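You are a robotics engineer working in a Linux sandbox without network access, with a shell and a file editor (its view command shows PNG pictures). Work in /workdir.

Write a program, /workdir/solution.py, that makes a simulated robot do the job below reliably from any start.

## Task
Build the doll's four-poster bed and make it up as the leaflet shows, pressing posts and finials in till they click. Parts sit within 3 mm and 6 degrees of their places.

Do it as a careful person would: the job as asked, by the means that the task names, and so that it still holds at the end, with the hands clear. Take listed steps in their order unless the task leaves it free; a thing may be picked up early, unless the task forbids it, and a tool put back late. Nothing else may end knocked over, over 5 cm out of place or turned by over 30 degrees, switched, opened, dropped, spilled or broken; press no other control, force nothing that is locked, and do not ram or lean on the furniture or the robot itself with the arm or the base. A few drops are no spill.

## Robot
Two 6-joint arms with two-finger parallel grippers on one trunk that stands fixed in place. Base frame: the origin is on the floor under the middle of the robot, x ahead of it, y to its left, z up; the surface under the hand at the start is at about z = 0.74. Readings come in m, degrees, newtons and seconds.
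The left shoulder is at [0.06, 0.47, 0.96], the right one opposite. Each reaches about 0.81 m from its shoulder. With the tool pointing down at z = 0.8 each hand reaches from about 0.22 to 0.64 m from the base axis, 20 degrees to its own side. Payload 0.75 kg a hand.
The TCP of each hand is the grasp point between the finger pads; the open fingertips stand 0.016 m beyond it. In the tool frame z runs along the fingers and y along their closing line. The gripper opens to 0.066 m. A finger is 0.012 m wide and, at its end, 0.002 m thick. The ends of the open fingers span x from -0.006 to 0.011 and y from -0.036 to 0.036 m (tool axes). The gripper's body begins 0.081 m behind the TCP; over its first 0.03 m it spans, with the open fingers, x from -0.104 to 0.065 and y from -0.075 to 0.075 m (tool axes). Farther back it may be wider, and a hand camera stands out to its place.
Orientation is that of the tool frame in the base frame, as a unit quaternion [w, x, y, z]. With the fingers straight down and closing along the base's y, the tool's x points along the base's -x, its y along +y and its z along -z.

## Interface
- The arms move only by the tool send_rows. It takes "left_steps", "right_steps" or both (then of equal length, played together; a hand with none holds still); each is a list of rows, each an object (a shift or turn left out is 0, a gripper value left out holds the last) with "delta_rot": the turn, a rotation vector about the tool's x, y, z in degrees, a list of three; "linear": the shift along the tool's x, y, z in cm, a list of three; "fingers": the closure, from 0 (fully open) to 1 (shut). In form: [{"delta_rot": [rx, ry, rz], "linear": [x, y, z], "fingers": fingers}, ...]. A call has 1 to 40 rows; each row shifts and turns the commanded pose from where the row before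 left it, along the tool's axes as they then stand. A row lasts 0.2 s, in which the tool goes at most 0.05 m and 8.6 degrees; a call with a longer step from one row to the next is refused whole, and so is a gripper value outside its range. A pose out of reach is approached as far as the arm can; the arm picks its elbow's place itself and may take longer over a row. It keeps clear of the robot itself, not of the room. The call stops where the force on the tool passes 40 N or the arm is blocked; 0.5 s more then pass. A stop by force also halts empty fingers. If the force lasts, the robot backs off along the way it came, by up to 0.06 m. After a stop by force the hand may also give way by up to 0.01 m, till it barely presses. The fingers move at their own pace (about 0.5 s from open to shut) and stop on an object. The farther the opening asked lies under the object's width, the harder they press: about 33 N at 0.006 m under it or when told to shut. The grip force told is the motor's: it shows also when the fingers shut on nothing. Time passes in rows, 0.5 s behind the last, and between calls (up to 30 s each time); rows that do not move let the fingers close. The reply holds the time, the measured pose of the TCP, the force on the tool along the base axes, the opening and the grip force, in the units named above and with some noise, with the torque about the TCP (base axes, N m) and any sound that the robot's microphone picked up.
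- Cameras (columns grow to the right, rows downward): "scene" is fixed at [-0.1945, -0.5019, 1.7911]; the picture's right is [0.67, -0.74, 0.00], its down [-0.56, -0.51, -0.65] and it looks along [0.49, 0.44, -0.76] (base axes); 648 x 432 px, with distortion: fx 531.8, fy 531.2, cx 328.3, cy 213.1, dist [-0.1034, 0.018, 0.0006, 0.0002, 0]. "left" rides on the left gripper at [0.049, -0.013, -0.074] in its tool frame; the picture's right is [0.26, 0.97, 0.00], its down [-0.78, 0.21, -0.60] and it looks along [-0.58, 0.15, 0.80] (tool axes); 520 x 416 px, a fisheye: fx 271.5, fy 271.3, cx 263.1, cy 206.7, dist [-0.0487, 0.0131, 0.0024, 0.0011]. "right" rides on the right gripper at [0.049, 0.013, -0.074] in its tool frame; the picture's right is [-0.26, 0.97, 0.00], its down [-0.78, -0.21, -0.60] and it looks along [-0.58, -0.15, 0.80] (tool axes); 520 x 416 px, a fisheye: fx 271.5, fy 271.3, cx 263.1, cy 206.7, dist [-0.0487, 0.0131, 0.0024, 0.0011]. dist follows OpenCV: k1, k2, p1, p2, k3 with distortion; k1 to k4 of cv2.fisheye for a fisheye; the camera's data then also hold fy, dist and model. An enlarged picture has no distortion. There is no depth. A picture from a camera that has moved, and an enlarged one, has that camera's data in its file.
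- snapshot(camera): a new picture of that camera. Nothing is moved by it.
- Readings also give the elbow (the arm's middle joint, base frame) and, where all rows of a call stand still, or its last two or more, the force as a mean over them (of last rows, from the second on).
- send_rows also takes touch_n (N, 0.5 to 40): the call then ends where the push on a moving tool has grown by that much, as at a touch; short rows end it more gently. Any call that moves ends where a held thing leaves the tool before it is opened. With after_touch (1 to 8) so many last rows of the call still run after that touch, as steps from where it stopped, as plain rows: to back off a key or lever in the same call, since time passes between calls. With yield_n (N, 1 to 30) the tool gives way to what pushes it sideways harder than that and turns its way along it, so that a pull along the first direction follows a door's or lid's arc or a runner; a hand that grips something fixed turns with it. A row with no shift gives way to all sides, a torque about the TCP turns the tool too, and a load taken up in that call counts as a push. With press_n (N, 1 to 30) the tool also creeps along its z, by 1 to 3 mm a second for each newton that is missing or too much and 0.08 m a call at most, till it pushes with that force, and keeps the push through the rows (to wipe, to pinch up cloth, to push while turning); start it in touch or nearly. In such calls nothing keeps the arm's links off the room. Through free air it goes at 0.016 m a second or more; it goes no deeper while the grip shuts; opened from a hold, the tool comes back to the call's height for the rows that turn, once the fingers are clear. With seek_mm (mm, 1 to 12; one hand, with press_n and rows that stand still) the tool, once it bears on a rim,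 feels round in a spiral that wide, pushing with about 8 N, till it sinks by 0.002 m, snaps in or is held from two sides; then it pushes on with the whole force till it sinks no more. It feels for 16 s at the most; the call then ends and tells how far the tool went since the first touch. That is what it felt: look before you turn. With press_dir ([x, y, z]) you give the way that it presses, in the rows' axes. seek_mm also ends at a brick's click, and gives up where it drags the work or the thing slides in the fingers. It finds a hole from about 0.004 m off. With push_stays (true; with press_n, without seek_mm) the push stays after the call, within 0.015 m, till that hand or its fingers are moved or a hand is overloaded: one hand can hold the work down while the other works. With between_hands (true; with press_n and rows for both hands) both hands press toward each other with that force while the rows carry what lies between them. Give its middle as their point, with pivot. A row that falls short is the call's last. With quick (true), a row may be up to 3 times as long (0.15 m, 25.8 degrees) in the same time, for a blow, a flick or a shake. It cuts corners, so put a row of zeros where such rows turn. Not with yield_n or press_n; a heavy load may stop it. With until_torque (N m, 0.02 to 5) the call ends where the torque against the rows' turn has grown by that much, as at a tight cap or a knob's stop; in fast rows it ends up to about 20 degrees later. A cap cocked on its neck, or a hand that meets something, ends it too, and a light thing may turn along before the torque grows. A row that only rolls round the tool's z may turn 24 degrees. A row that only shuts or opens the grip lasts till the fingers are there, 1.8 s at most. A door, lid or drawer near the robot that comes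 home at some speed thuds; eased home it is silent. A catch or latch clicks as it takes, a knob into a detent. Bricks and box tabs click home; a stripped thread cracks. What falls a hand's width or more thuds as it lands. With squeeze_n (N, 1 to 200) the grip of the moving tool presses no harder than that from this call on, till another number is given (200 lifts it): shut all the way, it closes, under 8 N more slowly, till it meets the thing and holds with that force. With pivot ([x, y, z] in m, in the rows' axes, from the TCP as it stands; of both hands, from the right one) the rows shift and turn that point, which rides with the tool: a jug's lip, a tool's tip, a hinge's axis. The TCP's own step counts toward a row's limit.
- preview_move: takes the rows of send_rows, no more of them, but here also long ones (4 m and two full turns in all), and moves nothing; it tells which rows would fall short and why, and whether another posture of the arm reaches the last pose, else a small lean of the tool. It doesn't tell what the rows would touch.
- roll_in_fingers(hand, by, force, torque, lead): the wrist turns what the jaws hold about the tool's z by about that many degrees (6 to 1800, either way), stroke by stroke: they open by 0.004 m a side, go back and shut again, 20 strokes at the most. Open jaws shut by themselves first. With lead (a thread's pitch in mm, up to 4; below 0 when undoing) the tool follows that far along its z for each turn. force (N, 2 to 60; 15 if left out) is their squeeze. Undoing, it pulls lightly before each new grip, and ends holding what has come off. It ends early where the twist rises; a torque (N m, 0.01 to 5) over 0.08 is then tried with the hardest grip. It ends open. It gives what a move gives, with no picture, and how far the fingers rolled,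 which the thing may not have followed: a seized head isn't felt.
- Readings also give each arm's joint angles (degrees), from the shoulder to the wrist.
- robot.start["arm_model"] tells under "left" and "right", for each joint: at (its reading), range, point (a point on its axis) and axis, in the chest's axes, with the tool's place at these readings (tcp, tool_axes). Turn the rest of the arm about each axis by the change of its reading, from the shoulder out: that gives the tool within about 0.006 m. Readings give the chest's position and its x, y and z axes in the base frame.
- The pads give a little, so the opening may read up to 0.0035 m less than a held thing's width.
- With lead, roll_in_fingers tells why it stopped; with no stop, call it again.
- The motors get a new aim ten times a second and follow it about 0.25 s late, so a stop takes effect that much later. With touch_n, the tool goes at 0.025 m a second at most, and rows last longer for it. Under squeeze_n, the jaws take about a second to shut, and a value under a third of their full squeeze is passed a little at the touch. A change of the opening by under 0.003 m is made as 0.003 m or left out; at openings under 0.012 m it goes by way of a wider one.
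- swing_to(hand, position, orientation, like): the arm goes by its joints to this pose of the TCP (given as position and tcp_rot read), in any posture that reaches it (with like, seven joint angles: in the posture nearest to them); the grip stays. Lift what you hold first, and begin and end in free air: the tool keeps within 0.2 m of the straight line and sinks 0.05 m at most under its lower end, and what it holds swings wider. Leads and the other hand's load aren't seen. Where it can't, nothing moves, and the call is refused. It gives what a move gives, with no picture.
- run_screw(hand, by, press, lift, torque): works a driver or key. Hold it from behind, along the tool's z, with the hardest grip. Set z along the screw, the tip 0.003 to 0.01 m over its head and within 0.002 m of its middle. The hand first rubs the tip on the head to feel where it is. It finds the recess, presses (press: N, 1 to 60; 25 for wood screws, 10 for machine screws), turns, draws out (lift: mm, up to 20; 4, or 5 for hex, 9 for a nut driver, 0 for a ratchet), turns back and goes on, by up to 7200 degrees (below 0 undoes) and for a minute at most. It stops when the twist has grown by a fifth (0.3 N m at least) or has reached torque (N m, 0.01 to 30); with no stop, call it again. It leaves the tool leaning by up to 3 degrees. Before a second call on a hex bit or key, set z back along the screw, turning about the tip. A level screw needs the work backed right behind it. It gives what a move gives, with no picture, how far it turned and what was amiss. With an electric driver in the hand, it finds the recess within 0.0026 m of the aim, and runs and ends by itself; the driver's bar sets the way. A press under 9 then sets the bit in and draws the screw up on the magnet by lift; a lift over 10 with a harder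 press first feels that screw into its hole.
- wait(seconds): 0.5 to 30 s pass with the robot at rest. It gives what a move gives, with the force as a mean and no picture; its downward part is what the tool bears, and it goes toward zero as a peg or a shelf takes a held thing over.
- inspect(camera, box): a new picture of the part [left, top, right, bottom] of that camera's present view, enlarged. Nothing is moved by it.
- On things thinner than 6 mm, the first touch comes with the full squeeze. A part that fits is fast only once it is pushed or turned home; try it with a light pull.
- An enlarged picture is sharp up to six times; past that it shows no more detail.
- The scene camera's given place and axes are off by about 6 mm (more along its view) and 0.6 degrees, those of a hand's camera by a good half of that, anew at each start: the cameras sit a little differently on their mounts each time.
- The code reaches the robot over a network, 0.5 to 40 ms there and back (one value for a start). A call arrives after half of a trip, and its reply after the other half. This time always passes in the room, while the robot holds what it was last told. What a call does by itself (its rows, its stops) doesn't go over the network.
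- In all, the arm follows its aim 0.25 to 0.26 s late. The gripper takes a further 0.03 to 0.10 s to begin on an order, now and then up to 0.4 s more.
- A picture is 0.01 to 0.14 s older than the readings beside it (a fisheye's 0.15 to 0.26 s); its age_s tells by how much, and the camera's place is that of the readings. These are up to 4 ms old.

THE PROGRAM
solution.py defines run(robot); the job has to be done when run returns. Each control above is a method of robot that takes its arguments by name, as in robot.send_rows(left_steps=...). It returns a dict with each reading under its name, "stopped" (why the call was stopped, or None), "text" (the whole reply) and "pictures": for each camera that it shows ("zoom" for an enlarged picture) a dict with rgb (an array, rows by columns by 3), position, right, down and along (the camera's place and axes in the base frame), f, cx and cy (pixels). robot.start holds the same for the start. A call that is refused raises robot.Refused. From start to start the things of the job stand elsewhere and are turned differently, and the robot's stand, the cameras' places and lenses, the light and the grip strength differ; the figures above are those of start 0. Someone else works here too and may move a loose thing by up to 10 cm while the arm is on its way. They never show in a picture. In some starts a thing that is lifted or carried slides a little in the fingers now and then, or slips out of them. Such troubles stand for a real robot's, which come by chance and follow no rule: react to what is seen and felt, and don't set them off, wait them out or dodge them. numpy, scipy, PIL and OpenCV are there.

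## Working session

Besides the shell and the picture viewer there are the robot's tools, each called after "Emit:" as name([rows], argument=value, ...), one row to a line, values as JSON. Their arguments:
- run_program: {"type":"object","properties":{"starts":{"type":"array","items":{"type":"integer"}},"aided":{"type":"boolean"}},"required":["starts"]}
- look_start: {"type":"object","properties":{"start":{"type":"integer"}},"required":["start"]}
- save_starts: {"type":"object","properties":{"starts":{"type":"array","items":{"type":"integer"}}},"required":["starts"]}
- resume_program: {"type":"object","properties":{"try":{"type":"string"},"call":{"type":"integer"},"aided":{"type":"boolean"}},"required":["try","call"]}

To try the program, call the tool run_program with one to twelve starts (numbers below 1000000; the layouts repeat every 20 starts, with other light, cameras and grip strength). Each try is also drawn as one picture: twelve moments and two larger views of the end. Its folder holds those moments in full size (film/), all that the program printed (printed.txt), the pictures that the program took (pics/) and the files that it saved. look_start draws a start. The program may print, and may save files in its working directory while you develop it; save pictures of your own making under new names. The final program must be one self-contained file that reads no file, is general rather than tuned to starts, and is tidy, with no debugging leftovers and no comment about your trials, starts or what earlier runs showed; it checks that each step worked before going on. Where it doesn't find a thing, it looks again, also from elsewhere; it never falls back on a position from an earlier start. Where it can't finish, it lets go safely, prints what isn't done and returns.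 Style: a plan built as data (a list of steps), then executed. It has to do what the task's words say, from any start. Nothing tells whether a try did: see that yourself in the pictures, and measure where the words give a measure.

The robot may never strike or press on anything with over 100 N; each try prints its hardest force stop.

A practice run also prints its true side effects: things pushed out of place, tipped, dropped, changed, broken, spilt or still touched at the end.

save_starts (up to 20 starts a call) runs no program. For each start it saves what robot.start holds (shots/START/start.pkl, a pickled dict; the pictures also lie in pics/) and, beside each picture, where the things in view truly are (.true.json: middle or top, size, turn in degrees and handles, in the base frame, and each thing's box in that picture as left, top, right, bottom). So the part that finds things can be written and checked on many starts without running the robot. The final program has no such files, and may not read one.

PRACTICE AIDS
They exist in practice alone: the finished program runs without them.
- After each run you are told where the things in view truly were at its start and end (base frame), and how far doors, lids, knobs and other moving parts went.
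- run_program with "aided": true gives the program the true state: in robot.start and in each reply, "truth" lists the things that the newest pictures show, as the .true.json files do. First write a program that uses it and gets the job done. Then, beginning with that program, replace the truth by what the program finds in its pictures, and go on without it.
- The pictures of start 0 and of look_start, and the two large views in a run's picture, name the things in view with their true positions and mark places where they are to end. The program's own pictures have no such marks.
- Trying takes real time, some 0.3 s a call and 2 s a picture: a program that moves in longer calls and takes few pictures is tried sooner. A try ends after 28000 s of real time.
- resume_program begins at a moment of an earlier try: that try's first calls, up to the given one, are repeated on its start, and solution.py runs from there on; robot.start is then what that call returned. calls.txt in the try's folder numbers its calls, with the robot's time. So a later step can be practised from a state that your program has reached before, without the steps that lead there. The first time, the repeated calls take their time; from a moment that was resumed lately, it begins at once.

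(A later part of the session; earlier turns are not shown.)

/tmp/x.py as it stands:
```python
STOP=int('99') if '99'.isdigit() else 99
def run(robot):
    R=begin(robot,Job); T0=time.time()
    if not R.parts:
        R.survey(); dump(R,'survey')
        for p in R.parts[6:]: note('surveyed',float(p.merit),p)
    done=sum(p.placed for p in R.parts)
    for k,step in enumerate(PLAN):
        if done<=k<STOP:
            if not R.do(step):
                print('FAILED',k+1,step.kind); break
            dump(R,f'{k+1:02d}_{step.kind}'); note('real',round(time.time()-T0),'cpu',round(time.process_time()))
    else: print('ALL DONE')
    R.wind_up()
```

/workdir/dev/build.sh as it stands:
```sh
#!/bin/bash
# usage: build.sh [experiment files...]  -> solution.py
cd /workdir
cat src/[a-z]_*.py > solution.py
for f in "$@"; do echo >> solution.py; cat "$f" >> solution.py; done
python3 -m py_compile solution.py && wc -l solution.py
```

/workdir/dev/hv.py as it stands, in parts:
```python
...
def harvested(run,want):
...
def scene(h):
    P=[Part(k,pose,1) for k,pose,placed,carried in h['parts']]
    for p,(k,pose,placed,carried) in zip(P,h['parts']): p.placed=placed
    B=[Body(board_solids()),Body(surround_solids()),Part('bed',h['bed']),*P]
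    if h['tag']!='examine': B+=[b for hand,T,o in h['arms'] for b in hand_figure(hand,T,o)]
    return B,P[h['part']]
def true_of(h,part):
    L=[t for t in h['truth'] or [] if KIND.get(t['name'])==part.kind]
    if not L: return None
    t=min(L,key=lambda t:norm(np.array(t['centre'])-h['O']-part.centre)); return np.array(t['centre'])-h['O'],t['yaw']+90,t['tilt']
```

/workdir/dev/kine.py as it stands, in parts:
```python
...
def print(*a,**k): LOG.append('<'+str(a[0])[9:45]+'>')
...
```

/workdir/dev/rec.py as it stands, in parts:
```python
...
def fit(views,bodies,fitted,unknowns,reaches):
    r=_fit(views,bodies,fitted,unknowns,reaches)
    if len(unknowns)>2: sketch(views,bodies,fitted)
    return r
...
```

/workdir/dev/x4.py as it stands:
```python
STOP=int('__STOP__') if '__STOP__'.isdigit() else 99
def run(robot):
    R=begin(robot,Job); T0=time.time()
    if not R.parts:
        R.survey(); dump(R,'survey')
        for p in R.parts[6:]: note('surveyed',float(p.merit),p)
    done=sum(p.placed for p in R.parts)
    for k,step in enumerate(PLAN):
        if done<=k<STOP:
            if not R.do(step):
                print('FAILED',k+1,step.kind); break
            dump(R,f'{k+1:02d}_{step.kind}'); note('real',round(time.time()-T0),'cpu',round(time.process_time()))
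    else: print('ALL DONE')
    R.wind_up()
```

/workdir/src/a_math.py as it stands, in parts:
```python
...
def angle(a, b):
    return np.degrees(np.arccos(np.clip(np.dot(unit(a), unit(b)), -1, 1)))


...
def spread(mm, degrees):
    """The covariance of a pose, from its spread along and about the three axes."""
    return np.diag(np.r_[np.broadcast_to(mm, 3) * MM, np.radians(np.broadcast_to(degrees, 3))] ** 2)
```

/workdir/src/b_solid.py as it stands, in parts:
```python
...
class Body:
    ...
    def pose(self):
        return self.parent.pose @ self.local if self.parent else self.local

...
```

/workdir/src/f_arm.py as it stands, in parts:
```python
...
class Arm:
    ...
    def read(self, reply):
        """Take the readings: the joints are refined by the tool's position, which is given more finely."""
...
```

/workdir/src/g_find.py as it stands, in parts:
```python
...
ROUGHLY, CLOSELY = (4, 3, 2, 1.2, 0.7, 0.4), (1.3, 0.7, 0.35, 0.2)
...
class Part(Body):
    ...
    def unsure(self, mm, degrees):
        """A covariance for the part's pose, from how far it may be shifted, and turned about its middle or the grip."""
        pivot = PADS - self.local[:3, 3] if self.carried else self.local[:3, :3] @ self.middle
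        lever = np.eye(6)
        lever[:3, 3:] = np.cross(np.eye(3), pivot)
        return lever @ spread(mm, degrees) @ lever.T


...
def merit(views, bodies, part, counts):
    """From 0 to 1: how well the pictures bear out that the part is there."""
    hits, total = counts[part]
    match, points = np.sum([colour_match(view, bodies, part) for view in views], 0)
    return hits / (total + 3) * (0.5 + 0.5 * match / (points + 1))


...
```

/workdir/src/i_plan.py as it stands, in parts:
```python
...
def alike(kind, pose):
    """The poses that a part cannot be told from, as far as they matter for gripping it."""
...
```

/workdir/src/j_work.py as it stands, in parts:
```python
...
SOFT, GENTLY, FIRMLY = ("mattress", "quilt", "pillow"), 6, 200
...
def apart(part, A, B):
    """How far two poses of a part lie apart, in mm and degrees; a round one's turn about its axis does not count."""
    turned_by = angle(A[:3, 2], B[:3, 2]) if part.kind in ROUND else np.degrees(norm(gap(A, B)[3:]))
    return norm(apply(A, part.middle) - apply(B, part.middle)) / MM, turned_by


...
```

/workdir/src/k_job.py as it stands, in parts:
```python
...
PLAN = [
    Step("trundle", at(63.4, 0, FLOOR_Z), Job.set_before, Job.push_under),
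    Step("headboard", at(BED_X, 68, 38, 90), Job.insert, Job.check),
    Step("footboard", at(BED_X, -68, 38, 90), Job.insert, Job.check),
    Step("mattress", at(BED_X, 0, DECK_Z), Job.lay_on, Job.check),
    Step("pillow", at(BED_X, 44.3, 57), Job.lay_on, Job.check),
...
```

View /tmp/a.png

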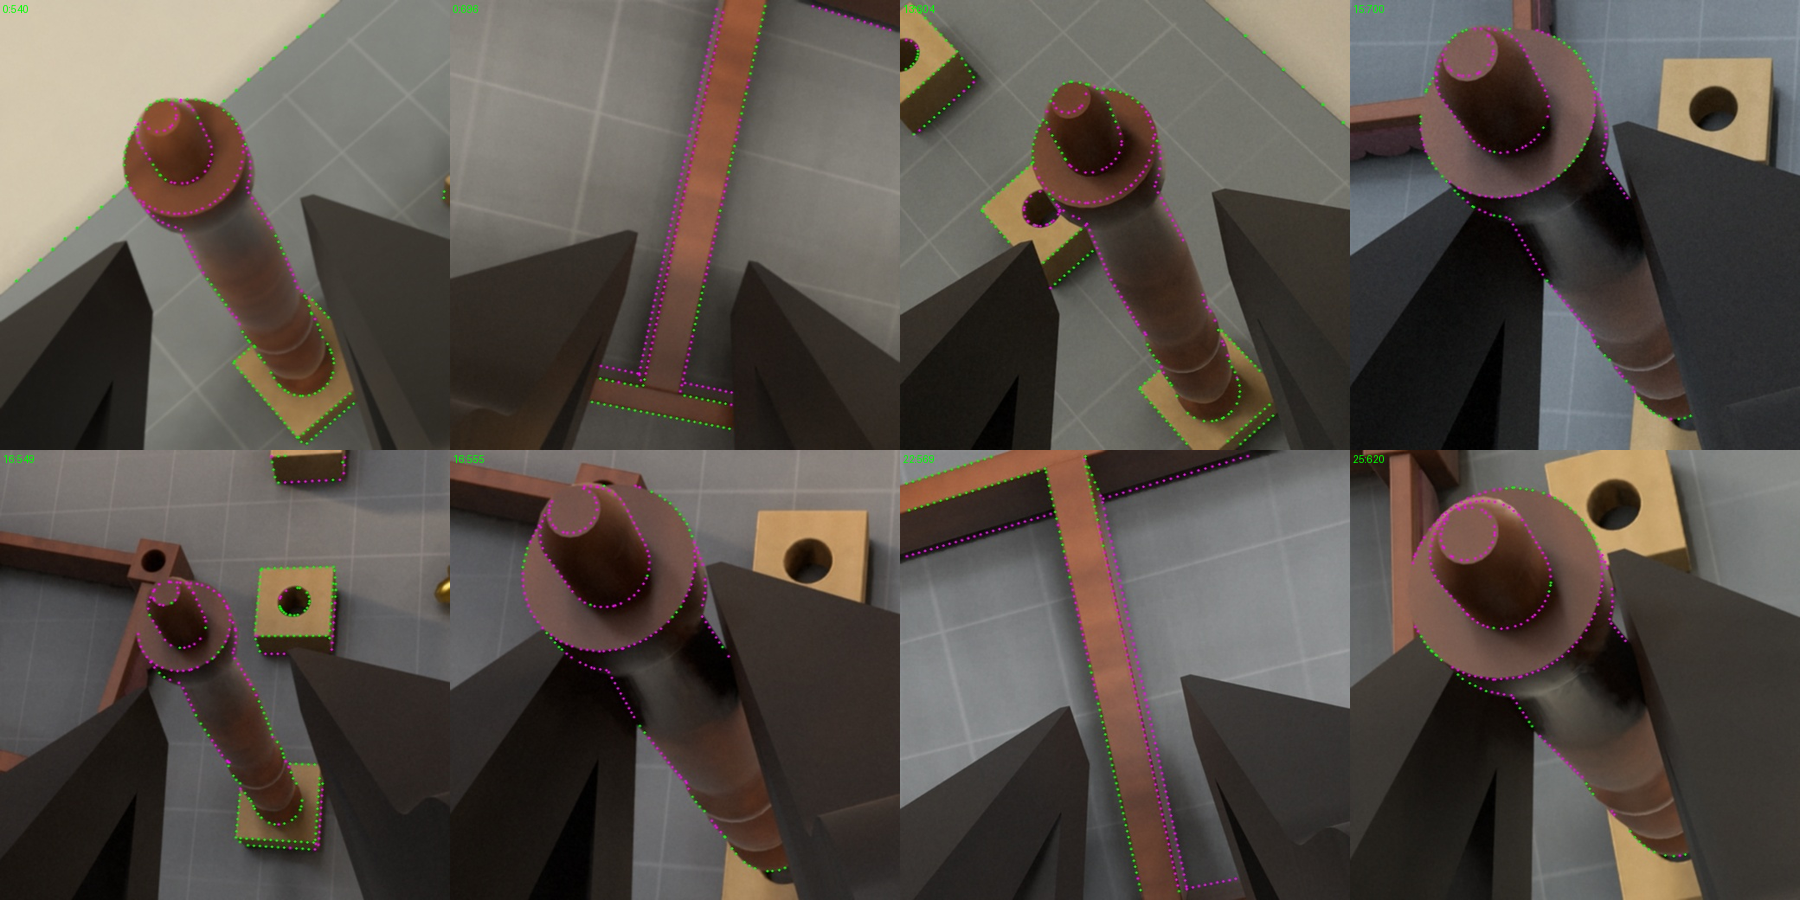

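```bash
cd /workdir; cat > /tmp/q.py <<'E'
exec(open('/workdir/dev/hv.py').read())
np.set_printoptions(precision=1)
kinds=sys.argv[1].split(',')
place={s.kind:s.place for s in PLAN}
for s in (0,4,7,8,13,14,15,16,21,22,25):
    for h,V in harvested(f'031_start{s}',lambda t,k:t=='check' and k in kinds):
        B,part=scene(h); t=true_of(h,part)
        if t is None: continue
        out=f'{s} {part.kind} true tilt {t[2]} was {(part.centre-t[0])*1e3} '
        goal=min([h['bed']@p for p in alike(part.kind,place[part.kind])],key=lambda p:apart(part,p,part.pose)[1])
        for name in (0,1):
            part.local=goal
            if part.kind in SOFT: d=part.unsure(2,3) if name==0 else part.unsure((2,2,.4),(.7,.7,3))
            else: d=part.unsure(2,3) if name==0 else spread((.6,.4,1),(3.5,.5,.5))
            c=fit(V,B,[part],{part:d},ROUGHLY[2:])[1]
            out+=f'| {merit(V,B,part,c):.2f} {(part.centre-t[0])*1e3} {angle(part.pose[:3,2],Z):.1f}'
        print(out,flush=True)
E
export OMP_NUM_THREADS=1 OPENBLAS_NUM_THREADS=1; python3 /tmp/q.py pillow,quilt > /tmp/r1.txt & python3 /tmp/q.py headboard,footboard > /tmp/r2.txt; wait; sort -k2,2 -s /tmp/r1.txt; sort -k2,2 -s /tmp/r2.txt
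```

```text
0 pillow true tilt 0 was [-0.1 -0.4  0.4] | 0.63 [-0.1 -0.4  0.4] 0.8| 0.63 [-0.1 -0.5  0.3] 0.1
4 pillow true tilt 0 was [ 1.6  0.5 -0.9] | 0.73 [ 1.6  0.5 -0.9] 0.2| 0.72 [ 1.6  0.5 -0.9] 0.2
7 pillow true tilt 0 was [-0.1  0.4  0.2] | 0.66 [-0.1  0.4  0.2] 0.4| 0.62 [-0.   0.4  0.2] 0.3
8 pillow true tilt 0 was [ 0.2 -1.1  0.1] | 0.73 [ 0.2 -1.1  0.1] 0.9| 0.74 [ 0.2 -1.1  0. ] 0.2
13 pillow true tilt 0 was [0.3 0.6 0.1] | 0.77 [0.3 0.6 0.1] 0.3| 0.77 [0.3 0.6 0.1] 0.2
14 pillow true tilt 0 was [ 0.2 -0.3 -0.2] | 0.69 [ 0.2 -0.3 -0.2] 1.1| 0.72 [ 0.2 -0.5 -0.2] 0.1
15 pillow true tilt 0 was [ 0.3  0.4 -0.4] | 0.72 [ 0.3  0.4 -0.3] 4.1| 0.66 [ 0.4  0.3 -0.1] 0.3
16 pillow true tilt 0 was [-1.3 -1.9  1.2] | 0.54 [-1.3 -1.9  1.2] 0.4| 0.40 [-1.3 -2.6  0.5] 0.2
16 pillow true tilt 0 was [ 0.2 -0.1 -0.5] | 0.61 [ 0.2 -0.1 -0.5] 1.4| 0.50 [ 0.2  0.  -0.3] 0.4
21 pillow true tilt 0 was [0.6 0.3 0.1] | 0.72 [0.6 0.3 0.1] 0.4| 0.73 [0.6 0.3 0.1] 0.1
22 pillow true tilt 0 was [ 0.5 -0.4  0.3] | 0.83 [ 0.5 -0.4  0.3] 1.5| 0.82 [ 0.5 -0.5  0.4] 0.3
22 pillow true tilt 0 was [0.2 0.1 0.1] | 0.92 [0.2 0.1 0.1] 0.2| 0.92 [0.2 0.1 0.1] 0.1
22 pillow true tilt 0 was [ 2.   2.2 -2. ] | 0.66 [ 2.   2.2 -2. ] 0.1| 0.57 [0.4 2.6 0. ] 0.2
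25 pillow true tilt 0 was [ 0.5 -0.1 -0. ] | 0.78 [ 0.5 -0.1 -0. ] 1.1| 0.73 [ 0.5 -0.2  0.2] 0.2
0 quilt true tilt 0 was [0.1 0.1 0.9] | 0.60 [0.1 0.1 0.9] 0.7| 0.61 [0.1 0.1 0.8] 0.5
4 quilt true tilt 0 was [0.1 0.4 0.9] | 0.64 [0.1 0.4 0.9] 0.6| 0.65 [0.1 0.4 0.9] 0.5
7 quilt true tilt 0 was [0.3 0.4 0.7] | 0.57 [0.3 0.4 0.7] 0.5| 0.57 [0.3 0.4 0.7] 0.4
8 quilt true tilt 0 was [ 0.1 -1.1  0.9] | 0.53 [ 0.1 -1.1  0.9] 0.6| 0.54 [ 0.1 -1.2  0.8] 0.5
13 quilt true tilt 0 was [-0.1  0.   0.7] | 0.68 [-0.1  0.   0.7] 0.4| 0.68 [-0.1  0.   0.6] 0.4
14 quilt true tilt 0 was [-0.3  1.1  1.1] | 0.58 [-0.3  1.1  1.1] 0.4| 0.58 [-0.3  1.1  1. ] 0.4
15 quilt true tilt 0 was [-0.3  0.1  0.7] | 0.62 [-0.3  0.1  0.7] 0.6| 0.62 [-0.3  0.1  0.7] 0.6
16 quilt true tilt 0 was [0.3 0.  0.7] | 0.54 [0.3 0.  0.7] 0.5| 0.54 [0.3 0.  0.7] 0.4
21 quilt true tilt 0 was [-0.2 -0.3  0.6] | 0.60 [-0.2 -0.3  0.6] 0.5| 0.60 [-0.2 -0.3  0.6] 0.5
22 quilt true tilt 0 was [-0.   1.   0.8] | 0.61 [-0.   1.   0.8] 0.3| 0.61 [-0.   1.   0.8] 0.3
25 quilt true tilt 0 was [ 0.1 -0.4  0.9] | 0.67 [ 0.1 -0.4  0.9] 0.5| 0.68 [ 0.2 -0.4  0.9] 0.5
0 footboard true tilt 0 was [-0.6 -0.1  0.6] | 0.81 [-0.6 -0.1  0.6] 0.2| 0.81 [-0.7 -0.3  0.6] 0.6
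4 footboard true tilt 0 was [-0.7  0.7  0.6] | 0.81 [-0.7  0.6  0.6] 0.1| 0.82 [-0.6  0.7  0.6] 0.3
7 footboard true tilt 0 was [-0.7  0.3  0.6] | 0.83 [-0.8  0.4  0.6] 0.2| 0.84 [-0.4  0.3  0.6] 0.3
8 footboard true tilt 0 was [-0.3 -0.4  0.6] | 0.75 [-0.3 -0.4  0.6] 0.4| 0.76 [-0.3 -0.4  0.6] 0.4
13 footboard true tilt 0 was [-0.7  0.4  0.5] | 0.72 [-0.7  0.4  0.5] 1.5| 0.73 [0.  0.1 0.5] 0.1
14 footboard true tilt 0 was [-0.4  0.4  0.7] | 0.85 [-0.4  0.4  0.7] 0.3| 0.82 [-0.5  0.3  0.7] 0.3
15 footboard true tilt 0 was [0.2 0.2 0.6] | 0.81 [0.2 0.2 0.6] 0.4| 0.81 [0.2 0.2 0.5] 0.3
16 footboard true tilt 0 was [-0.1  0.3  0.7] | 0.81 [0.  0.3 0.7] 0.4| 0.81 [-0.   0.4  0.7] 0.1
21 footboard true tilt 0 was [-0.2  0.4  0.7] | 0.80 [-0.2  0.4  0.7] 0.7| 0.79 [-0.2  0.4  0.7] 0.8
22 footboard true tilt 0 was [-0.  -0.8  0.5] | 0.75 [-0.  -0.8  0.5] 0.4| 0.73 [-0.  -0.8  0.5] 0.3
25 footboard true tilt 0 was [-0.1 -0.1  0.5] | 0.86 [-0.  -0.1  0.5] 0.5| 0.87 [-0.  -0.2  0.5] 0.4
0 headboard true tilt 5 was [-1.5 -3.7  2.9] | 0.61 [-1.5 -3.9  2.9] 3.4| 0.48 [-0.8 -2.3  0.9] 0.9
0 headboard true tilt 4 was [-0.2  0.7 -0.4] | 0.48 [-0.1  0.7 -0.5] 2.0| 0.48 [-0.1  1.8 -0.5] 0.2
4 headboard true tilt 0 was [0.2 0.2 0.8] | 0.87 [0.2 0.2 0.8] 0.5| 0.87 [0.2 0.2 0.8] 0.5
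7 headboard true tilt 0 was [0.5 0.4 0.4] | 0.72 [0.6 0.5 0.5] 0.7| 0.74 [0.6 0.5 0.5] 0.5
8 headboard true tilt 5 was [-1.1 -2.4  1. ] | 0.45 [-0.8 -2.4  0.9] 2.3| 0.38 [ 0.5 -2.4  0.8] 0.8
8 headboard true tilt 0 was [ 0.  -1.8  0.7] | 0.87 [ 0.  -1.8  0.7] 0.4| 0.85 [ 0.  -1.8  0.7] 0.2
13 headboard true tilt 0 was [-0.3 -0.6  0.6] | 0.86 [-0.3 -0.6  0.6] 0.6| 0.84 [-0.3 -0.6  0.6] 0.5
14 headboard true tilt 3 was [-0.1  0.1  0.6] | 0.88 [-0.1  0.1  0.6] 2.1| 0.87 [-0.1  0.1  0.5] 2.1
15 headboard true tilt 4 was [-1. -1.  1.] | 0.48 [-1.1 -1.1  1.1] 2.4| 0.41 [-0.4 -0.9  0.8] 1.9
16 headboard true tilt 0 was [-0.4  0.4  0.4] | 0.86 [-0.4  0.4  0.4] 0.7| 0.86 [-0.4  0.4  0.4] 0.6
21 headboard true tilt 0 was [ 0.  -0.   0.7] | 0.73 [ 0.  -0.   0.7] 0.9| 0.74 [-0.   0.   0.7] 0.9
22 headboard true tilt 0 was [ 0.1 -0.7  0.9] | 0.63 [ 0.4 -0.2  0.6] 1.1| 0.59 [ 0.9  0.7 -0.9] 2.1
25 headboard true tilt 0 was [-0.6 -0.2  0.8] | 0.85 [-0.6 -0.2  0.8] 0.2| 0.85 [-0.6 -0.2  0.8] 0.3
```

```bash
cd /workdir; wc -l src/*.py; cat dev/b.sh; cat /tmp/sub.py; ls runs | tail -15
```

```text
    81 src/a_math.py
   139 src/b_solid.py
   117 src/c_model.py
   207 src/d_vision.py
   103 src/e_kin.py
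   296 src/f_arm.py
   183 src/g_find.py
   247 src/h_room.py
   289 src/i_plan.py
   262 src/j_work.py
   215 src/k_job.py
  2139 total
#!/bin/bash
# usage: b.sh [stop step] -> dev build
cd /workdir; sed "s/__STOP__/${1:-99}/g" dev/x4.py > /tmp/x.py; dev/build.sh dev/rec.py /tmp/x.py
def sub(f,a,b,n=1):
    f='/workdir/'+f; s=open(f).read(); assert s.count(a)>=1,(f,a); open(f,'w').write(s.replace(a,b) if n==0 else s.replace(a,b,n))
def cut(f,a,b,new):
    f='/workdir/'+f; s=open(f).read(); i=s.index(a); j=s.index(b,i) if b else len(s); open(f,'w').write(s[:i]+new+s[j:])
030_start30
030_start33
030_start54
031_start0
031_start13
031_start14
031_start15
031_start16
031_start18
031_start21
031_start22
031_start25
031_start4
031_start7
031_start8
```

```bash
cd /workdir; cat src/j_work.py src/k_job.py
```

```text
# ---------------------------------------------------------------- taking and leaving parts
TILES = [np.array([x, y * side, 0]) for side in (1, -1) for x, y in [(0.09, 0.12), (-0.1, 0.1), (-0.1, 0.32), (0.09, 0.32)]]
LOOSE = ("trundle", "canopy", "quilt", "mattress", "pillow", "finial", "finial", "finial", "finial")
SOFT, GENTLY, FIRMLY = ("mattress", "quilt", "pillow"), 6, 200
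# Within these leeways a part needs only to be pushed home.
LEEWAYS = {"trundle": ((80, 8, 4), 8), "post": ((9, 9, 12), 8), "finial": ((4, 4, 7), 12)}
SURE, PLAIN, SEEN, LIKELY, GLIMPSED = 0.85, 0.6, 0.35, 0.25, 0.15


def at(x, y, z, yaw=0):
    return frame(np.array([x, y, z]) * MM, turn(Z, yaw))


def levelled(part):
    """The part's pose, laid as it would rest on the mat."""
    rest = KINDS[part.kind].rests[0]
    axis = 0 if abs(rest[2, 2]) > 0.5 else 2
    yaw = np.degrees(np.arctan2(part.pose[1, axis], part.pose[0, axis]))
    return frame(part.centre * [1, 1, 0], turn(Z, yaw)) @ shifted(rest, -apply(rest, part.middle) * [1, 1, 0])


def apart(part, A, B):
    """How far two poses of a part lie apart, in mm and degrees; a round one's turn about its axis does not count."""
    turned_by = angle(A[:3, 2], B[:3, 2]) if part.kind in ROUND else np.degrees(norm(gap(A, B)[3:]))
    return norm(apply(A, part.middle) - apply(B, part.middle)) / MM, turned_by


def endings(kind, place):
    """The poses in which a part may be let go, with their costs.

    The trundle is left with its nose just under the bed; a soft part may still lean on its near edge.
    """
    if kind == "trundle":
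        return [(shifted(place, -56 * MM * place[:3, 0]), 0)]
    if kind not in SOFT:
        return [(pose, 0) for pose in alike(kind, place)]
    edge = apply(place, SHAPES[kind][0].points[:, 0].min() * X)
    return [(frame(edge + MM * Z, turn(place[:3, 1], -tilt)) @ shifted(pose, -edge), tilt / 10)
            for pose in alike(kind, place) for tilt in range(0, 21, 4)]


class Hands(Room):
    setbacks = 0

    def survey(self):
        """Get to know the arms and the cameras, and look over the whole board."""
        for arm in self.arms:
            arm.offsets.base = frame([-0.5, 0, -0.75])
            arm.update()
            arm.follow([PARKED])
        loose = [Part(kind) for kind in LOOSE]
        self.parts = [*(Part("post", at(x, y, 0), 1) for x, y in POST_HOLDERS),
                      *(Part(kind, at(x, y, 0), 1) for kind, (x, y) in PANEL_HOLDERS.items()), *loose]
        for arm in self.arms:
            self.calibrate(arm)
            for tile in TILES:
                if tile[1] * arm.side > 0:
                    self.scan(tile, [part for part in loose if part.merit < SURE])
            self.travel(arm, PARKED)

    def examine(self, part):
        """Look at a part that lies or stands free, from two sides, and find just how it lies; tells whether it is there."""
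        arm, centre, marks, views = self.arm_for(part.centre), part.centre, part.marks, []
        for _ in range(2):
            across = (centre - views[0].origin) * [1, 1, 0] * 2 if views else None
            self.view_of(arm, centre, 0.16 + 0.7 * norm(marks - centre).max(), 48, marks=marks, across=across)
            views.append(self.take(arm, arm.close_up(marks, 25)).held_still(arm.bodies))
        starts = [(part.pose, (3, 3, 1), 3, 1)]
        if centre[2] < 12 * MM:
            starts += ways_to_lie(part, levelled(part), part.centre + Z)
        for shifts in ([0 * X], 6 * MM * np.array([0 * X, X, -X, Y, -Y])):
            tried = [(shifted(pose, shift), *rest) for pose, *rest in starts for shift in shifts]
            part.merit = best_fit(views, self.things(), part, tried, (2, 1.2, 0.6, 0.3))
            if part.merit > PLAIN:
                break
        part.doubt = part.doubt + part.unsure(0.7, 0.5)
        note("examined", float(part.merit), part)
        return part.merit > SEEN

    def find(self, part, place):
        """Make sure of a part: where it was last seen, else round there, else all over the board and from other sides."""
        if part.merit:
            if self.examine(part):
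                return
            part.lose()
        else:
            for pose in (part.home, self.bed.pose @ place) if part.trace is not None else ():
                if norm((apply(pose, part.middle) - part.trace)[:2]) < 15 * MM:
                    part.local = pose
                    if self.examine(part):
                        return
        spots = TILES if part.trace is None else [part.trace, *sorted(TILES, key=lambda tile: norm(tile - part.trace))]
        phantoms = []
        for bearing, spot in itertools.product((None, Y, -Y), spots):
            part.local, part.merit = AWAY, 0
            self.scan(spot, [part], phantoms, bearing=bearing)
            if part.merit:
                if self.examine(part):
                    return
                phantoms.append(Part(part.kind, part.pose))
        part.local, part.merit = AWAY, 0
        raise Trouble(f"the {part.kind} is nowhere to be seen")

    def take_up(self, part, way):
        arm, grip = way.arm, inv(way.start) @ way.take
        part.local = part.home = way.start
        arm.grip(room_to_open(arm, way.take, way.width, self.obstacles(part)))
        self.travel(arm, arm.offsets.joints(way.take @ frame(-STAND_OFF * Z)), [arm.offsets.joints(way.take)])
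        around = apply(way.take, PADS) + 0.03 * np.r_[np.eye(3), -np.eye(3)]
        for back, marks in ((14 * MM, np.r_[around, part.marks]), (0, around)):
            seen = self.look([arm], marks, part)
            note("seen", seen, part)
            if seen < (LIKELY if back and not self.setbacks else GLIMPSED):
                raise Trouble(f"the {part.kind} is not where it was")
            arm.move(part.pose @ grip @ frame(-back * Z))
        miss = arm.settle(part.pose @ grip, TIP, 0.02, 1.0 * MM, tries=3)
        arm.grip(0, GENTLY if part.kind in SOFT else FIRMLY)
        note("gripped", miss, arm.opening, way.width)
        if not max(way.width - 5 * MM, 0.3 * way.width) < arm.opening < way.width + 3 * MM:
            raise Trouble(f"the {part.kind} is not in the fingers")
        part.local, part.parent = inv(arm.pose) @ part.pose, arm.tool
        part.local = shifted(part.local, -apply(part.local @ grip, PADS)[1] * Y)
        arm.held, arm.hold, arm.hold_opening, arm.clicked = part, part.local, arm.opening, False
        arm.move(shifted(arm.pose, 25 * MM * Z), free=False)
        self.look_in_hand([arm], part.marks)

    def look_in_hand(self, arms, marks):
        """See how the part lies in the first arm's fingers, where it may have slid."""
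        arm, part = arms[0], arms[0].held
        part.doubt = part.unsure((1.5, 0.4, 1.5), (3, 6, 1.5))
        slides = [frame(PADS + slide, turn(Y, degrees)) @ shifted(part.local, -PADS)
                  for slide in 6 * MM * np.array([0 * X, X, -X, Z]) for degrees in (0, -14, 14, -30, 30)]
        seen = self.look(arms, marks, part, ROUGHLY[1:], slides)
        note("in hand", seen, part, self.bed)
        if seen < GLIMPSED:
            part.local = arm.hold
            raise Trouble(f"the {part.kind} does not show in the fingers")
        off, turned_by = apart(part, arm.hold, part.local)
        if off > 5 or turned_by > 8:
            arm.hold = part.local
            raise Trouble(f"the {part.kind} has slid in the fingers")

    def hover(self, arm, pose, then):
        """Carry the held part to this pose, on its way to that one."""
        tool = inv(arm.held.local)
        self.travel(arm, arm.offsets.joints(pose @ tool), [arm.offsets.joints(then @ tool)])

    def bring(self, arm, pose, step=4 * MM):
        """Move the held part straight to this pose; it may touch things on the way."""
        arm.move(pose @ inv(arm.held.local), step, free=False)
        note("brought", fmt(gap(pose, arm.held.pose)), force(arm))

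    def watch(self, arm, marks):
        """Bring the other arm's camera to see these points from another side."""
        centre = marks.mean(0)
        across = (centre - arm.camera.pose[:3, 3]) * [1, 1, 0]
        self.view_of(arm.other, centre, 0.16 + 0.7 * norm(marks - centre).max(), 35, marks=marks, across=across)

    def let_go(self, arm):
        """Open the fingers and draw them back."""
        opening = arm.opening + 6 * MM
        if arm.held:
            part = arm.release()
            part.doubt = part.unsure(2, 3)
            opening = room_to_open(arm, shifted(arm.pose, MM * Z), arm.opening, self.obstacles(part)) or opening
        arm.grip(opening)
        arm.move(arm.pose @ frame(-STAND_OFF * Z), free=False)

    def nudge(self, part, way, outcome):
        """Push a part along the mat with the shut fingertips."""
        arm = way.arm
        arm.grip(0)
        self.travel(arm, arm.offsets.joints(way.take @ frame(-STAND_OFF * Z)), [arm.offsets.joints(way.leave)])
        if self.look([arm], part.marks, part) < GLIMPSED:
            raise Trouble(f"the {part.kind} is not where it was")
        arm.move(way.take)
        arm.settle(way.take, TIP, 0.01, 1.0 * MM, tries=2)
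        arm.move(way.leave, 3 * MM, free=False)
        part.local = outcome
        part.lose()
        arm.move(shifted(way.leave, 0.02 * Z - 4 * MM * way.goal[:3, 0]) @ frame(-STAND_OFF * Z), free=False)

    def set_down(self, arm, pose):
        self.hover(arm, shifted(pose, 15 * MM * Z), pose)
        with contextlib.suppress(Trouble):
            self.look_in_hand([arm], arm.held.marks)
        if arm.held:
            self.bring(arm, shifted(pose, -0.5 * MM * Z))
            self.let_go(arm)

    def put_aside(self, arm):
        """Lay the held part on the bare mat, as flat as the present grip allows."""
        part, goals = arm.held, []
        for (pose, cost), tilt in itertools.product(lay_bys(self, part), range(-75, 76, 15)):
            middle = apply(pose, part.middle)
            pose = frame(middle, turn(pose[:3, 1], tilt)) @ shifted(pose, -middle)
            pose = shifted(pose, -apply(pose, part.corners)[:, 2].min() * Z)
            goals += [(pose @ frame(R=turn(Z, spin)), cost + abs(tilt) / 15) for spin in KINDS[part.kind].spins]
        way = leaving(self, arm, goals)
        if way is None:
            raise Trouble(f"there is no room to put the {part.kind} down")
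        self.set_down(arm, way.goal)
        if part.merit:
            part.lose()

    def sits(self, part, place, leeway=None):
        """Whether a part lies at its place on the bed, within a leeway along the three axes (mm) and of turn (degrees).

        If none is given, it is a narrow one that widens with each setback, towards what the leaflet allows.
        """
        goal = self.bed.pose @ self.nearest(part, place)
        near = min(2 + 0.3 * self.setbacks, 2.9)
        mm, degrees = leeway or ((near, near, 3.5), 2 * near)
        return norm((part.centre - apply(goal, part.middle)) / mm) < MM and apart(part, goal, part.pose)[1] < degrees

    def nearest(self, part, place):
        """Of the ways in which a part can lie at its place, the one that it is turned least from."""
        return min(alike(part.kind, place), key=lambda pose: apart(part, self.bed.pose @ pose, part.pose)[1])

    def fetch(self, part, place):
        """Take up a part so that it can go to this place on the bed, unless it is there already.

        Gives the arm, and the pose on the bed in which that is to let it go.
        """
        for arm in self.arms:
            if arm.held:
                way = self.setbacks % 3 and leaving(self, arm, endings(part.kind, self.bed.pose @ place))
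                if way:
                    return arm, inv(self.bed.pose) @ way.goal
                self.put_aside(arm)
        for _ in range(4):
            self.find(part, place)
            if self.sits(part, place, LEEWAYS.get(part.kind)):
                return None
            way, final = plan(self, part, endings(part.kind, self.bed.pose @ place))
            push = nudging(self, part, way is None)
            if push:
                note("nudge", push[0].arm.hand, float(push[0].cost), fmt(gap(part.pose, push[1])), fmt(gap(push[0].take, push[0].leave)))
                self.nudge(part, *push)
                continue
            if way is None:
                raise Trouble(f"no grip brings the {part.kind} to its place")
            note("plan", way.arm.hand, float(way.cost), final, round(angle(way.take[:3, 2], -Z)), round(angle(way.leave[:3, 2], -Z)))
            ending = inv(self.bed.pose) @ way.goal
            self.take_up(part, way)
            if final:
                return way.arm, ending
            self.set_down(way.arm, way.goal)
        raise Trouble(f"the {part.kind} cannot be taken the right way")

    def withdraw(self):
        """Get the hands off whatever they may touch."""
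        for arm in self.arms:
            with contextlib.suppress(Trouble):
                if not Obstacles(self.things()).clear(arm.figure(arm.q), 6 * MM):
                    arm.relax()
                    if arm.held and not arm.clicked:
                        arm.move(shifted(arm.pose, 20 * MM * Z), free=False)
                    else:
                        self.let_go(arm)


# ---------------------------------------------------------------- the job
# For parts that go into an opening: its depth, points round it, the part's size there, and the miss allowed; all in mm.
Fit = collections.namedtuple("Fit", "depth marks size within")
SLOT = Fit(11.2, list(itertools.product([0], (-30, 30), (11, 30))), 27, 0.45)
FITS = {
    "headboard": SLOT,
    "footboard": SLOT,
    "post": Fit(10.6, list(itertools.product((-9, 9), (-9, 9), (10, 35))), 15, 0.7),
    "canopy": Fit(7.7, list(itertools.product((-36, 36), (-68, 68), (-5, 25))), 70, 0.9),
    "finial": Fit(7.8, list(itertools.product((-9, 9), (-9, 9), (7, 35))), 15, 0.7),
}
EDGE = np.array([-4.8, 0, 7]) * MM
PRESSES = (8, 13, 18, 24, 30, 36)
ATTEMPTS = 8


class Job(Hands):
    def on_bed(self, place, above=0.0):
        return shifted(self.bed.pose @ place, above * Z)

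    def approach(self, arm, place, above, marks):
        """Carry the held part to a little over its place, and have the other camera look on."""
        self.hover(arm, self.on_bed(place, above + 12 * MM), self.on_bed(place))
        self.watch(arm, marks)
        self.look_in_hand([arm, arm.other], np.r_[marks, marks + 12 * MM * Z])

    def align(self, arm, place, above, marks, size, within):
        """Hold the part's origin so far above its place, as both cameras see it; a turn counts as the shift at this size."""
        part, weights = arm.held, np.array([1, 1, 0.4, size, size, size])
        for _ in range(4):
            arm.settle(self.on_bed(place, above) @ inv(part.local), part.local[:3, 3], size, 0.7 * within)
            before = inv(self.bed.pose) @ part.pose
            part.doubt = part.doubt + part.unsure(0.3, 0.5)
            seen = self.look([arm, arm.other], marks, part)
            after = inv(self.bed.pose) @ part.pose
            note("align", seen, fmt(gap(self.on_bed(place, above), part.pose)), "changed", fmt(gap(before, after)), part, self.bed)
            if seen < GLIMPSED:
                raise Trouble(f"the {part.kind} does not show over its place")
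            if norm(weights * gap(before, after)) < within:
                return

    def insert(self, arm, place):
        """Lower the held part into its opening, lifting it and aiming anew where it lands on the rim."""
        part = arm.held
        depth, marks, size, within = (np.multiply(value, MM) for value in FITS[part.kind])
        marks = apply(self.on_bed(place), marks)
        self.approach(arm, place, depth, marks)
        self.bring(arm, self.on_bed(place, depth + 3 * MM))
        for attempt in range(8):
            if attempt % 2 == 0:
                self.align(arm, place, depth + 2 * MM, marks, size, within)
            miss = arm.settle(self.on_bed(place, depth + 1.5 * MM) @ inv(part.local), part.local[:3, 3], size, within)
            note("settled", miss, fmt(gap(self.on_bed(place, depth), part.pose)))
            self.bring(arm, self.on_bed(place, depth - 5.5 * MM), 2 * MM)
            self.shove(0.5)
            part.doubt = part.doubt + part.unsure(1, 2)
            if self.height(part, place) < depth - 3 * MM:
                seen = self.look([arm, arm.other], marks, part)
                note("entered?", seen, fmt(gap(self.on_bed(place, depth), part.pose)), part, self.bed)
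                if self.height(part, place) < depth - 2.5 * MM:
                    self.bring(arm, shifted(part.pose, -(self.height(part, place) + 1.5 * MM) * Z), 3 * MM)
                    arm.relax()
                    return self.let_go(arm)
            self.bring(arm, self.on_bed(place, depth + 2.5 * MM))
        raise Trouble(f"the {part.kind} does not go in")

    def height(self, part, place):
        return part.pose[2, 3] - self.on_bed(place)[2, 3]

    def lay_on(self, arm, place):
        """Lay a soft part down; the mattress is aimed from above the rails that it goes between."""
        part, marks = arm.held, Part(arm.held.kind, self.on_bed(place)).marks
        rails = 8 * MM if part.kind == "mattress" else 0
        self.approach(arm, place, rails + 3 * MM, marks)
        self.align(arm, place, rails + 3 * MM, marks, 0.03, 1.0 * MM)
        miss = arm.settle(self.on_bed(place, rails + 0.5 * MM) @ inv(part.local), part.local[:3, 3], 0.03, 0.7 * MM)
        note("settled", miss, fmt(gap(self.on_bed(place), part.pose)))
        if rails:
            self.bring(arm, self.on_bed(place, -MM))
        self.let_go(arm)

    def set_before(self, arm, place):
        """Put the trundle on the plate, and its nose under the bed."""
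        part, before = arm.held, shifted(place, -18 * MM * X)
        self.hover(arm, self.on_bed(before, 12 * MM), self.on_bed(place))
        self.look_in_hand([arm], np.r_[part.marks, apply(self.on_bed(shifted(place, 0.05 * X)), part.corners)])
        self.bring(arm, self.on_bed(before, 3 * MM))
        arm.settle(self.on_bed(before, 2.5 * MM) @ inv(part.local), part.local[:3, 3], 0.05, 1.2 * MM, 3)
        self.bring(arm, self.on_bed(place, 0.5 * MM))
        self.let_go(arm)

    def push_under(self, part, place):
        """Push the trundle home with the fingertips, one on each side of its knob."""
        hands = [pose for pose, _, _ in pinches([(0, 0, 9.3)], Y, 10, range(-60, 1, 10), floor=6)]
        front = part.solids[0].points
        poses = [shifted(pose, front[:, 0].min() * X) for pose in fingertip_stances(hands, 0.035, front[:, 2].max())]
        grips = stances(poses, 0.035, np.zeros(len(poses)))
        way = cheapest([[Stations(self, arm, part, [pose], 0, grips) for pose in (part.pose, self.on_bed(place))]
                        for arm in self.arms], grips)
        if way is None:
            raise Trouble("no hand can push the trundle")
        arm, stance = way.arm, inv(way.start) @ way.take
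        arm.grip(way.width)
        self.travel(arm, arm.offsets.joints(part.pose @ shifted(stance, 4 * MM * (Z - X))), [arm.offsets.joints(way.leave)])
        self.make_sure(arm, part)
        arm.move(part.pose @ shifted(stance, -2 * MM * X))
        for short in np.array([25, 5, 0]) * MM:
            if (inv(self.on_bed(place)) @ part.pose)[0, 3] < -short - 0.7 * MM:
                stop = self.on_bed(shifted(place, -short * X))
                arm.move(stop @ stance, 5 * MM, free=False)
                part.local, part.doubt = stop, part.unsure((2, 2, 0.1), (0.1, 0.1, 2))
                self.shove(1)
                self.make_sure(arm, part)
                note("pushed", short, fmt(gap(stop @ stance, arm.pose)), fmt(gap(stop, part.pose)), part, self.bed)
                stance = shifted(stance, np.clip((inv(part.pose) @ arm.pose - stance)[0, 3], -2 * MM, 2 * MM) * X)
        arm.move(shifted(arm.pose, -15 * MM * X) @ frame(-20 * MM * Z), free=False)
        self.check(part, place)

    def press_home(self, part, place):
        """Bear on the top of a part that stands in its hole, with the lower edge of the shut fingers, till it clicks."""
        if not any(arm.clicked for arm in self.arms):
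            top, tilts = part.corners[:, 2].max() * Z, np.array([70, 64, 76, 58, 82])
            poses = [frame(top, turn(Y, 180 - tilt) @ turn(Z, 180)) @ frame(-EDGE) for tilt in tilts]
            way = station(self, self.arms, part, endings(part.kind, self.on_bed(place)), stances(poses, 0, abs(tilts - 70) / 20))
            if way is None:
                raise Trouble(f"no hand can press on the {part.kind}")
            arm = way.arm
            note("press plan", arm.hand, float(way.cost), round(angle(way.take[:3, 2], -Z)))
            arm.grip(0, FIRMLY)
            self.travel(arm, arm.offsets.joints(shifted(way.take, 10 * MM * Z)), [arm.offsets.joints(way.take)])
            self.make_sure(arm, part)
            stance = shifted(way.take, apply(part.pose, top) - apply(way.take, EDGE))
            arm.move(shifted(stance, 3 * MM * Z), 3 * MM)
            miss = arm.settle(shifted(stance, 2.5 * MM * Z), EDGE, 0.01, 1.3 * MM, 3)
            note("over top", miss)
            for newtons in PRESSES:
                if not arm.clicked:
                    arm.press(stance, EDGE, -newtons * Z)
                    note("pressed", newtons, fmt(gap(stance @ frame(EDGE), arm.pose @ frame(EDGE))), force(arm), arm.opening, part)
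            arm.relax()
            arm.move(shifted(stance, 15 * MM * Z), free=False)
            self.shove(1.5)
            if not arm.clicked:
                raise Trouble(f"the {part.kind} did not click")
        part.local = place

    def make_sure(self, arm, part):
        """See that a part which was let go is still there."""
        seen = self.look([arm, arm.other] if part.kind in ROUND else [arm], part.marks, part, ROUGHLY[2:])
        note("there", seen, part, self.bed)
        if seen < GLIMPSED:
            part.begun = False
            raise Trouble(f"the {part.kind} is not where it was left")

    def check(self, part, place):
        """Make sure that a part which was let go sits in its place."""
        self.shove(1)
        goal = self.nearest(part, place)
        part.local = self.on_bed(goal)
        part.doubt = part.unsure((2, 2, 0.3), (0.3, 0.3, 3)) if part.kind == "trundle" else part.unsure(2, 3)
        seen = self.look(self.arms, part.marks, part, ROUGHLY[2:])
        note("check", seen, fmt(gap(self.on_bed(goal), part.pose)), part, self.bed)
        if seen < GLIMPSED or not self.sits(part, place):
            part.begun = False
            raise Trouble(f"the {part.kind} does not sit right")
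        level = [1, 1, 0, 0, 0, 1] if part.kind in ("trundle", *SOFT) else 0
        part.local = nudged(goal, gap(goal, inv(self.bed.pose) @ part.pose) * level)

    def do(self, step):
        """Carry out a step, going at it anew after each trouble; tells whether it is done."""
        part = max((part for part in self.parts if part.kind == step.kind and not part.placed), key=lambda part: part.merit)
        for arm in self.arms:
            arm.shunned, arm.clicked = [], False
        for self.setbacks in range(ATTEMPTS):
            try:
                taken = not part.begun and self.fetch(part, step.place)
                if taken:
                    step.put(self, *taken)
                part.begun = True
                step.finish(self, part, step.place)
            except Trouble as trouble:
                print(f"Trouble: {trouble}.")
                note("TROUBLE", str(trouble))
                for arm in self.arms:
                    arm.shunned += [] if arm.goal is None else [arm.goal]
                self.withdraw()
            else:
                part.parent, part.placed, part.merit = self.bed, True, 1
                return True
        return False

    def wind_up(self):
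        """Put down what is still held, and take the hands away."""
        for arm in self.arms:
            with contextlib.suppress(Trouble):
                if arm.held:
                    self.put_aside(arm)
            with contextlib.suppress(Trouble):
                self.travel(arm, PARKED)


Step = collections.namedtuple("Step", "kind place put finish")
PLAN = [
    Step("trundle", at(63.4, 0, FLOOR_Z), Job.set_before, Job.push_under),
    Step("headboard", at(BED_X, 68, 38, 90), Job.insert, Job.check),
    Step("footboard", at(BED_X, -68, 38, 90), Job.insert, Job.check),
    Step("mattress", at(BED_X, 0, DECK_Z), Job.lay_on, Job.check),
    Step("pillow", at(BED_X, 44.3, 57), Job.lay_on, Job.check),
    Step("quilt", at(BED_X, -16.3, 57), Job.lay_on, Job.check),
    *(Step("post", at(x, y, 39.4), Job.insert, Job.press_home) for x, y in SOCKETS),
    Step("canopy", at(BED_X, 0, 149.2), Job.insert, Job.check),
    *(Step("finial", at(x, y, 158.4), Job.insert, Job.press_home) for x, y in SOCKETS),
]
```

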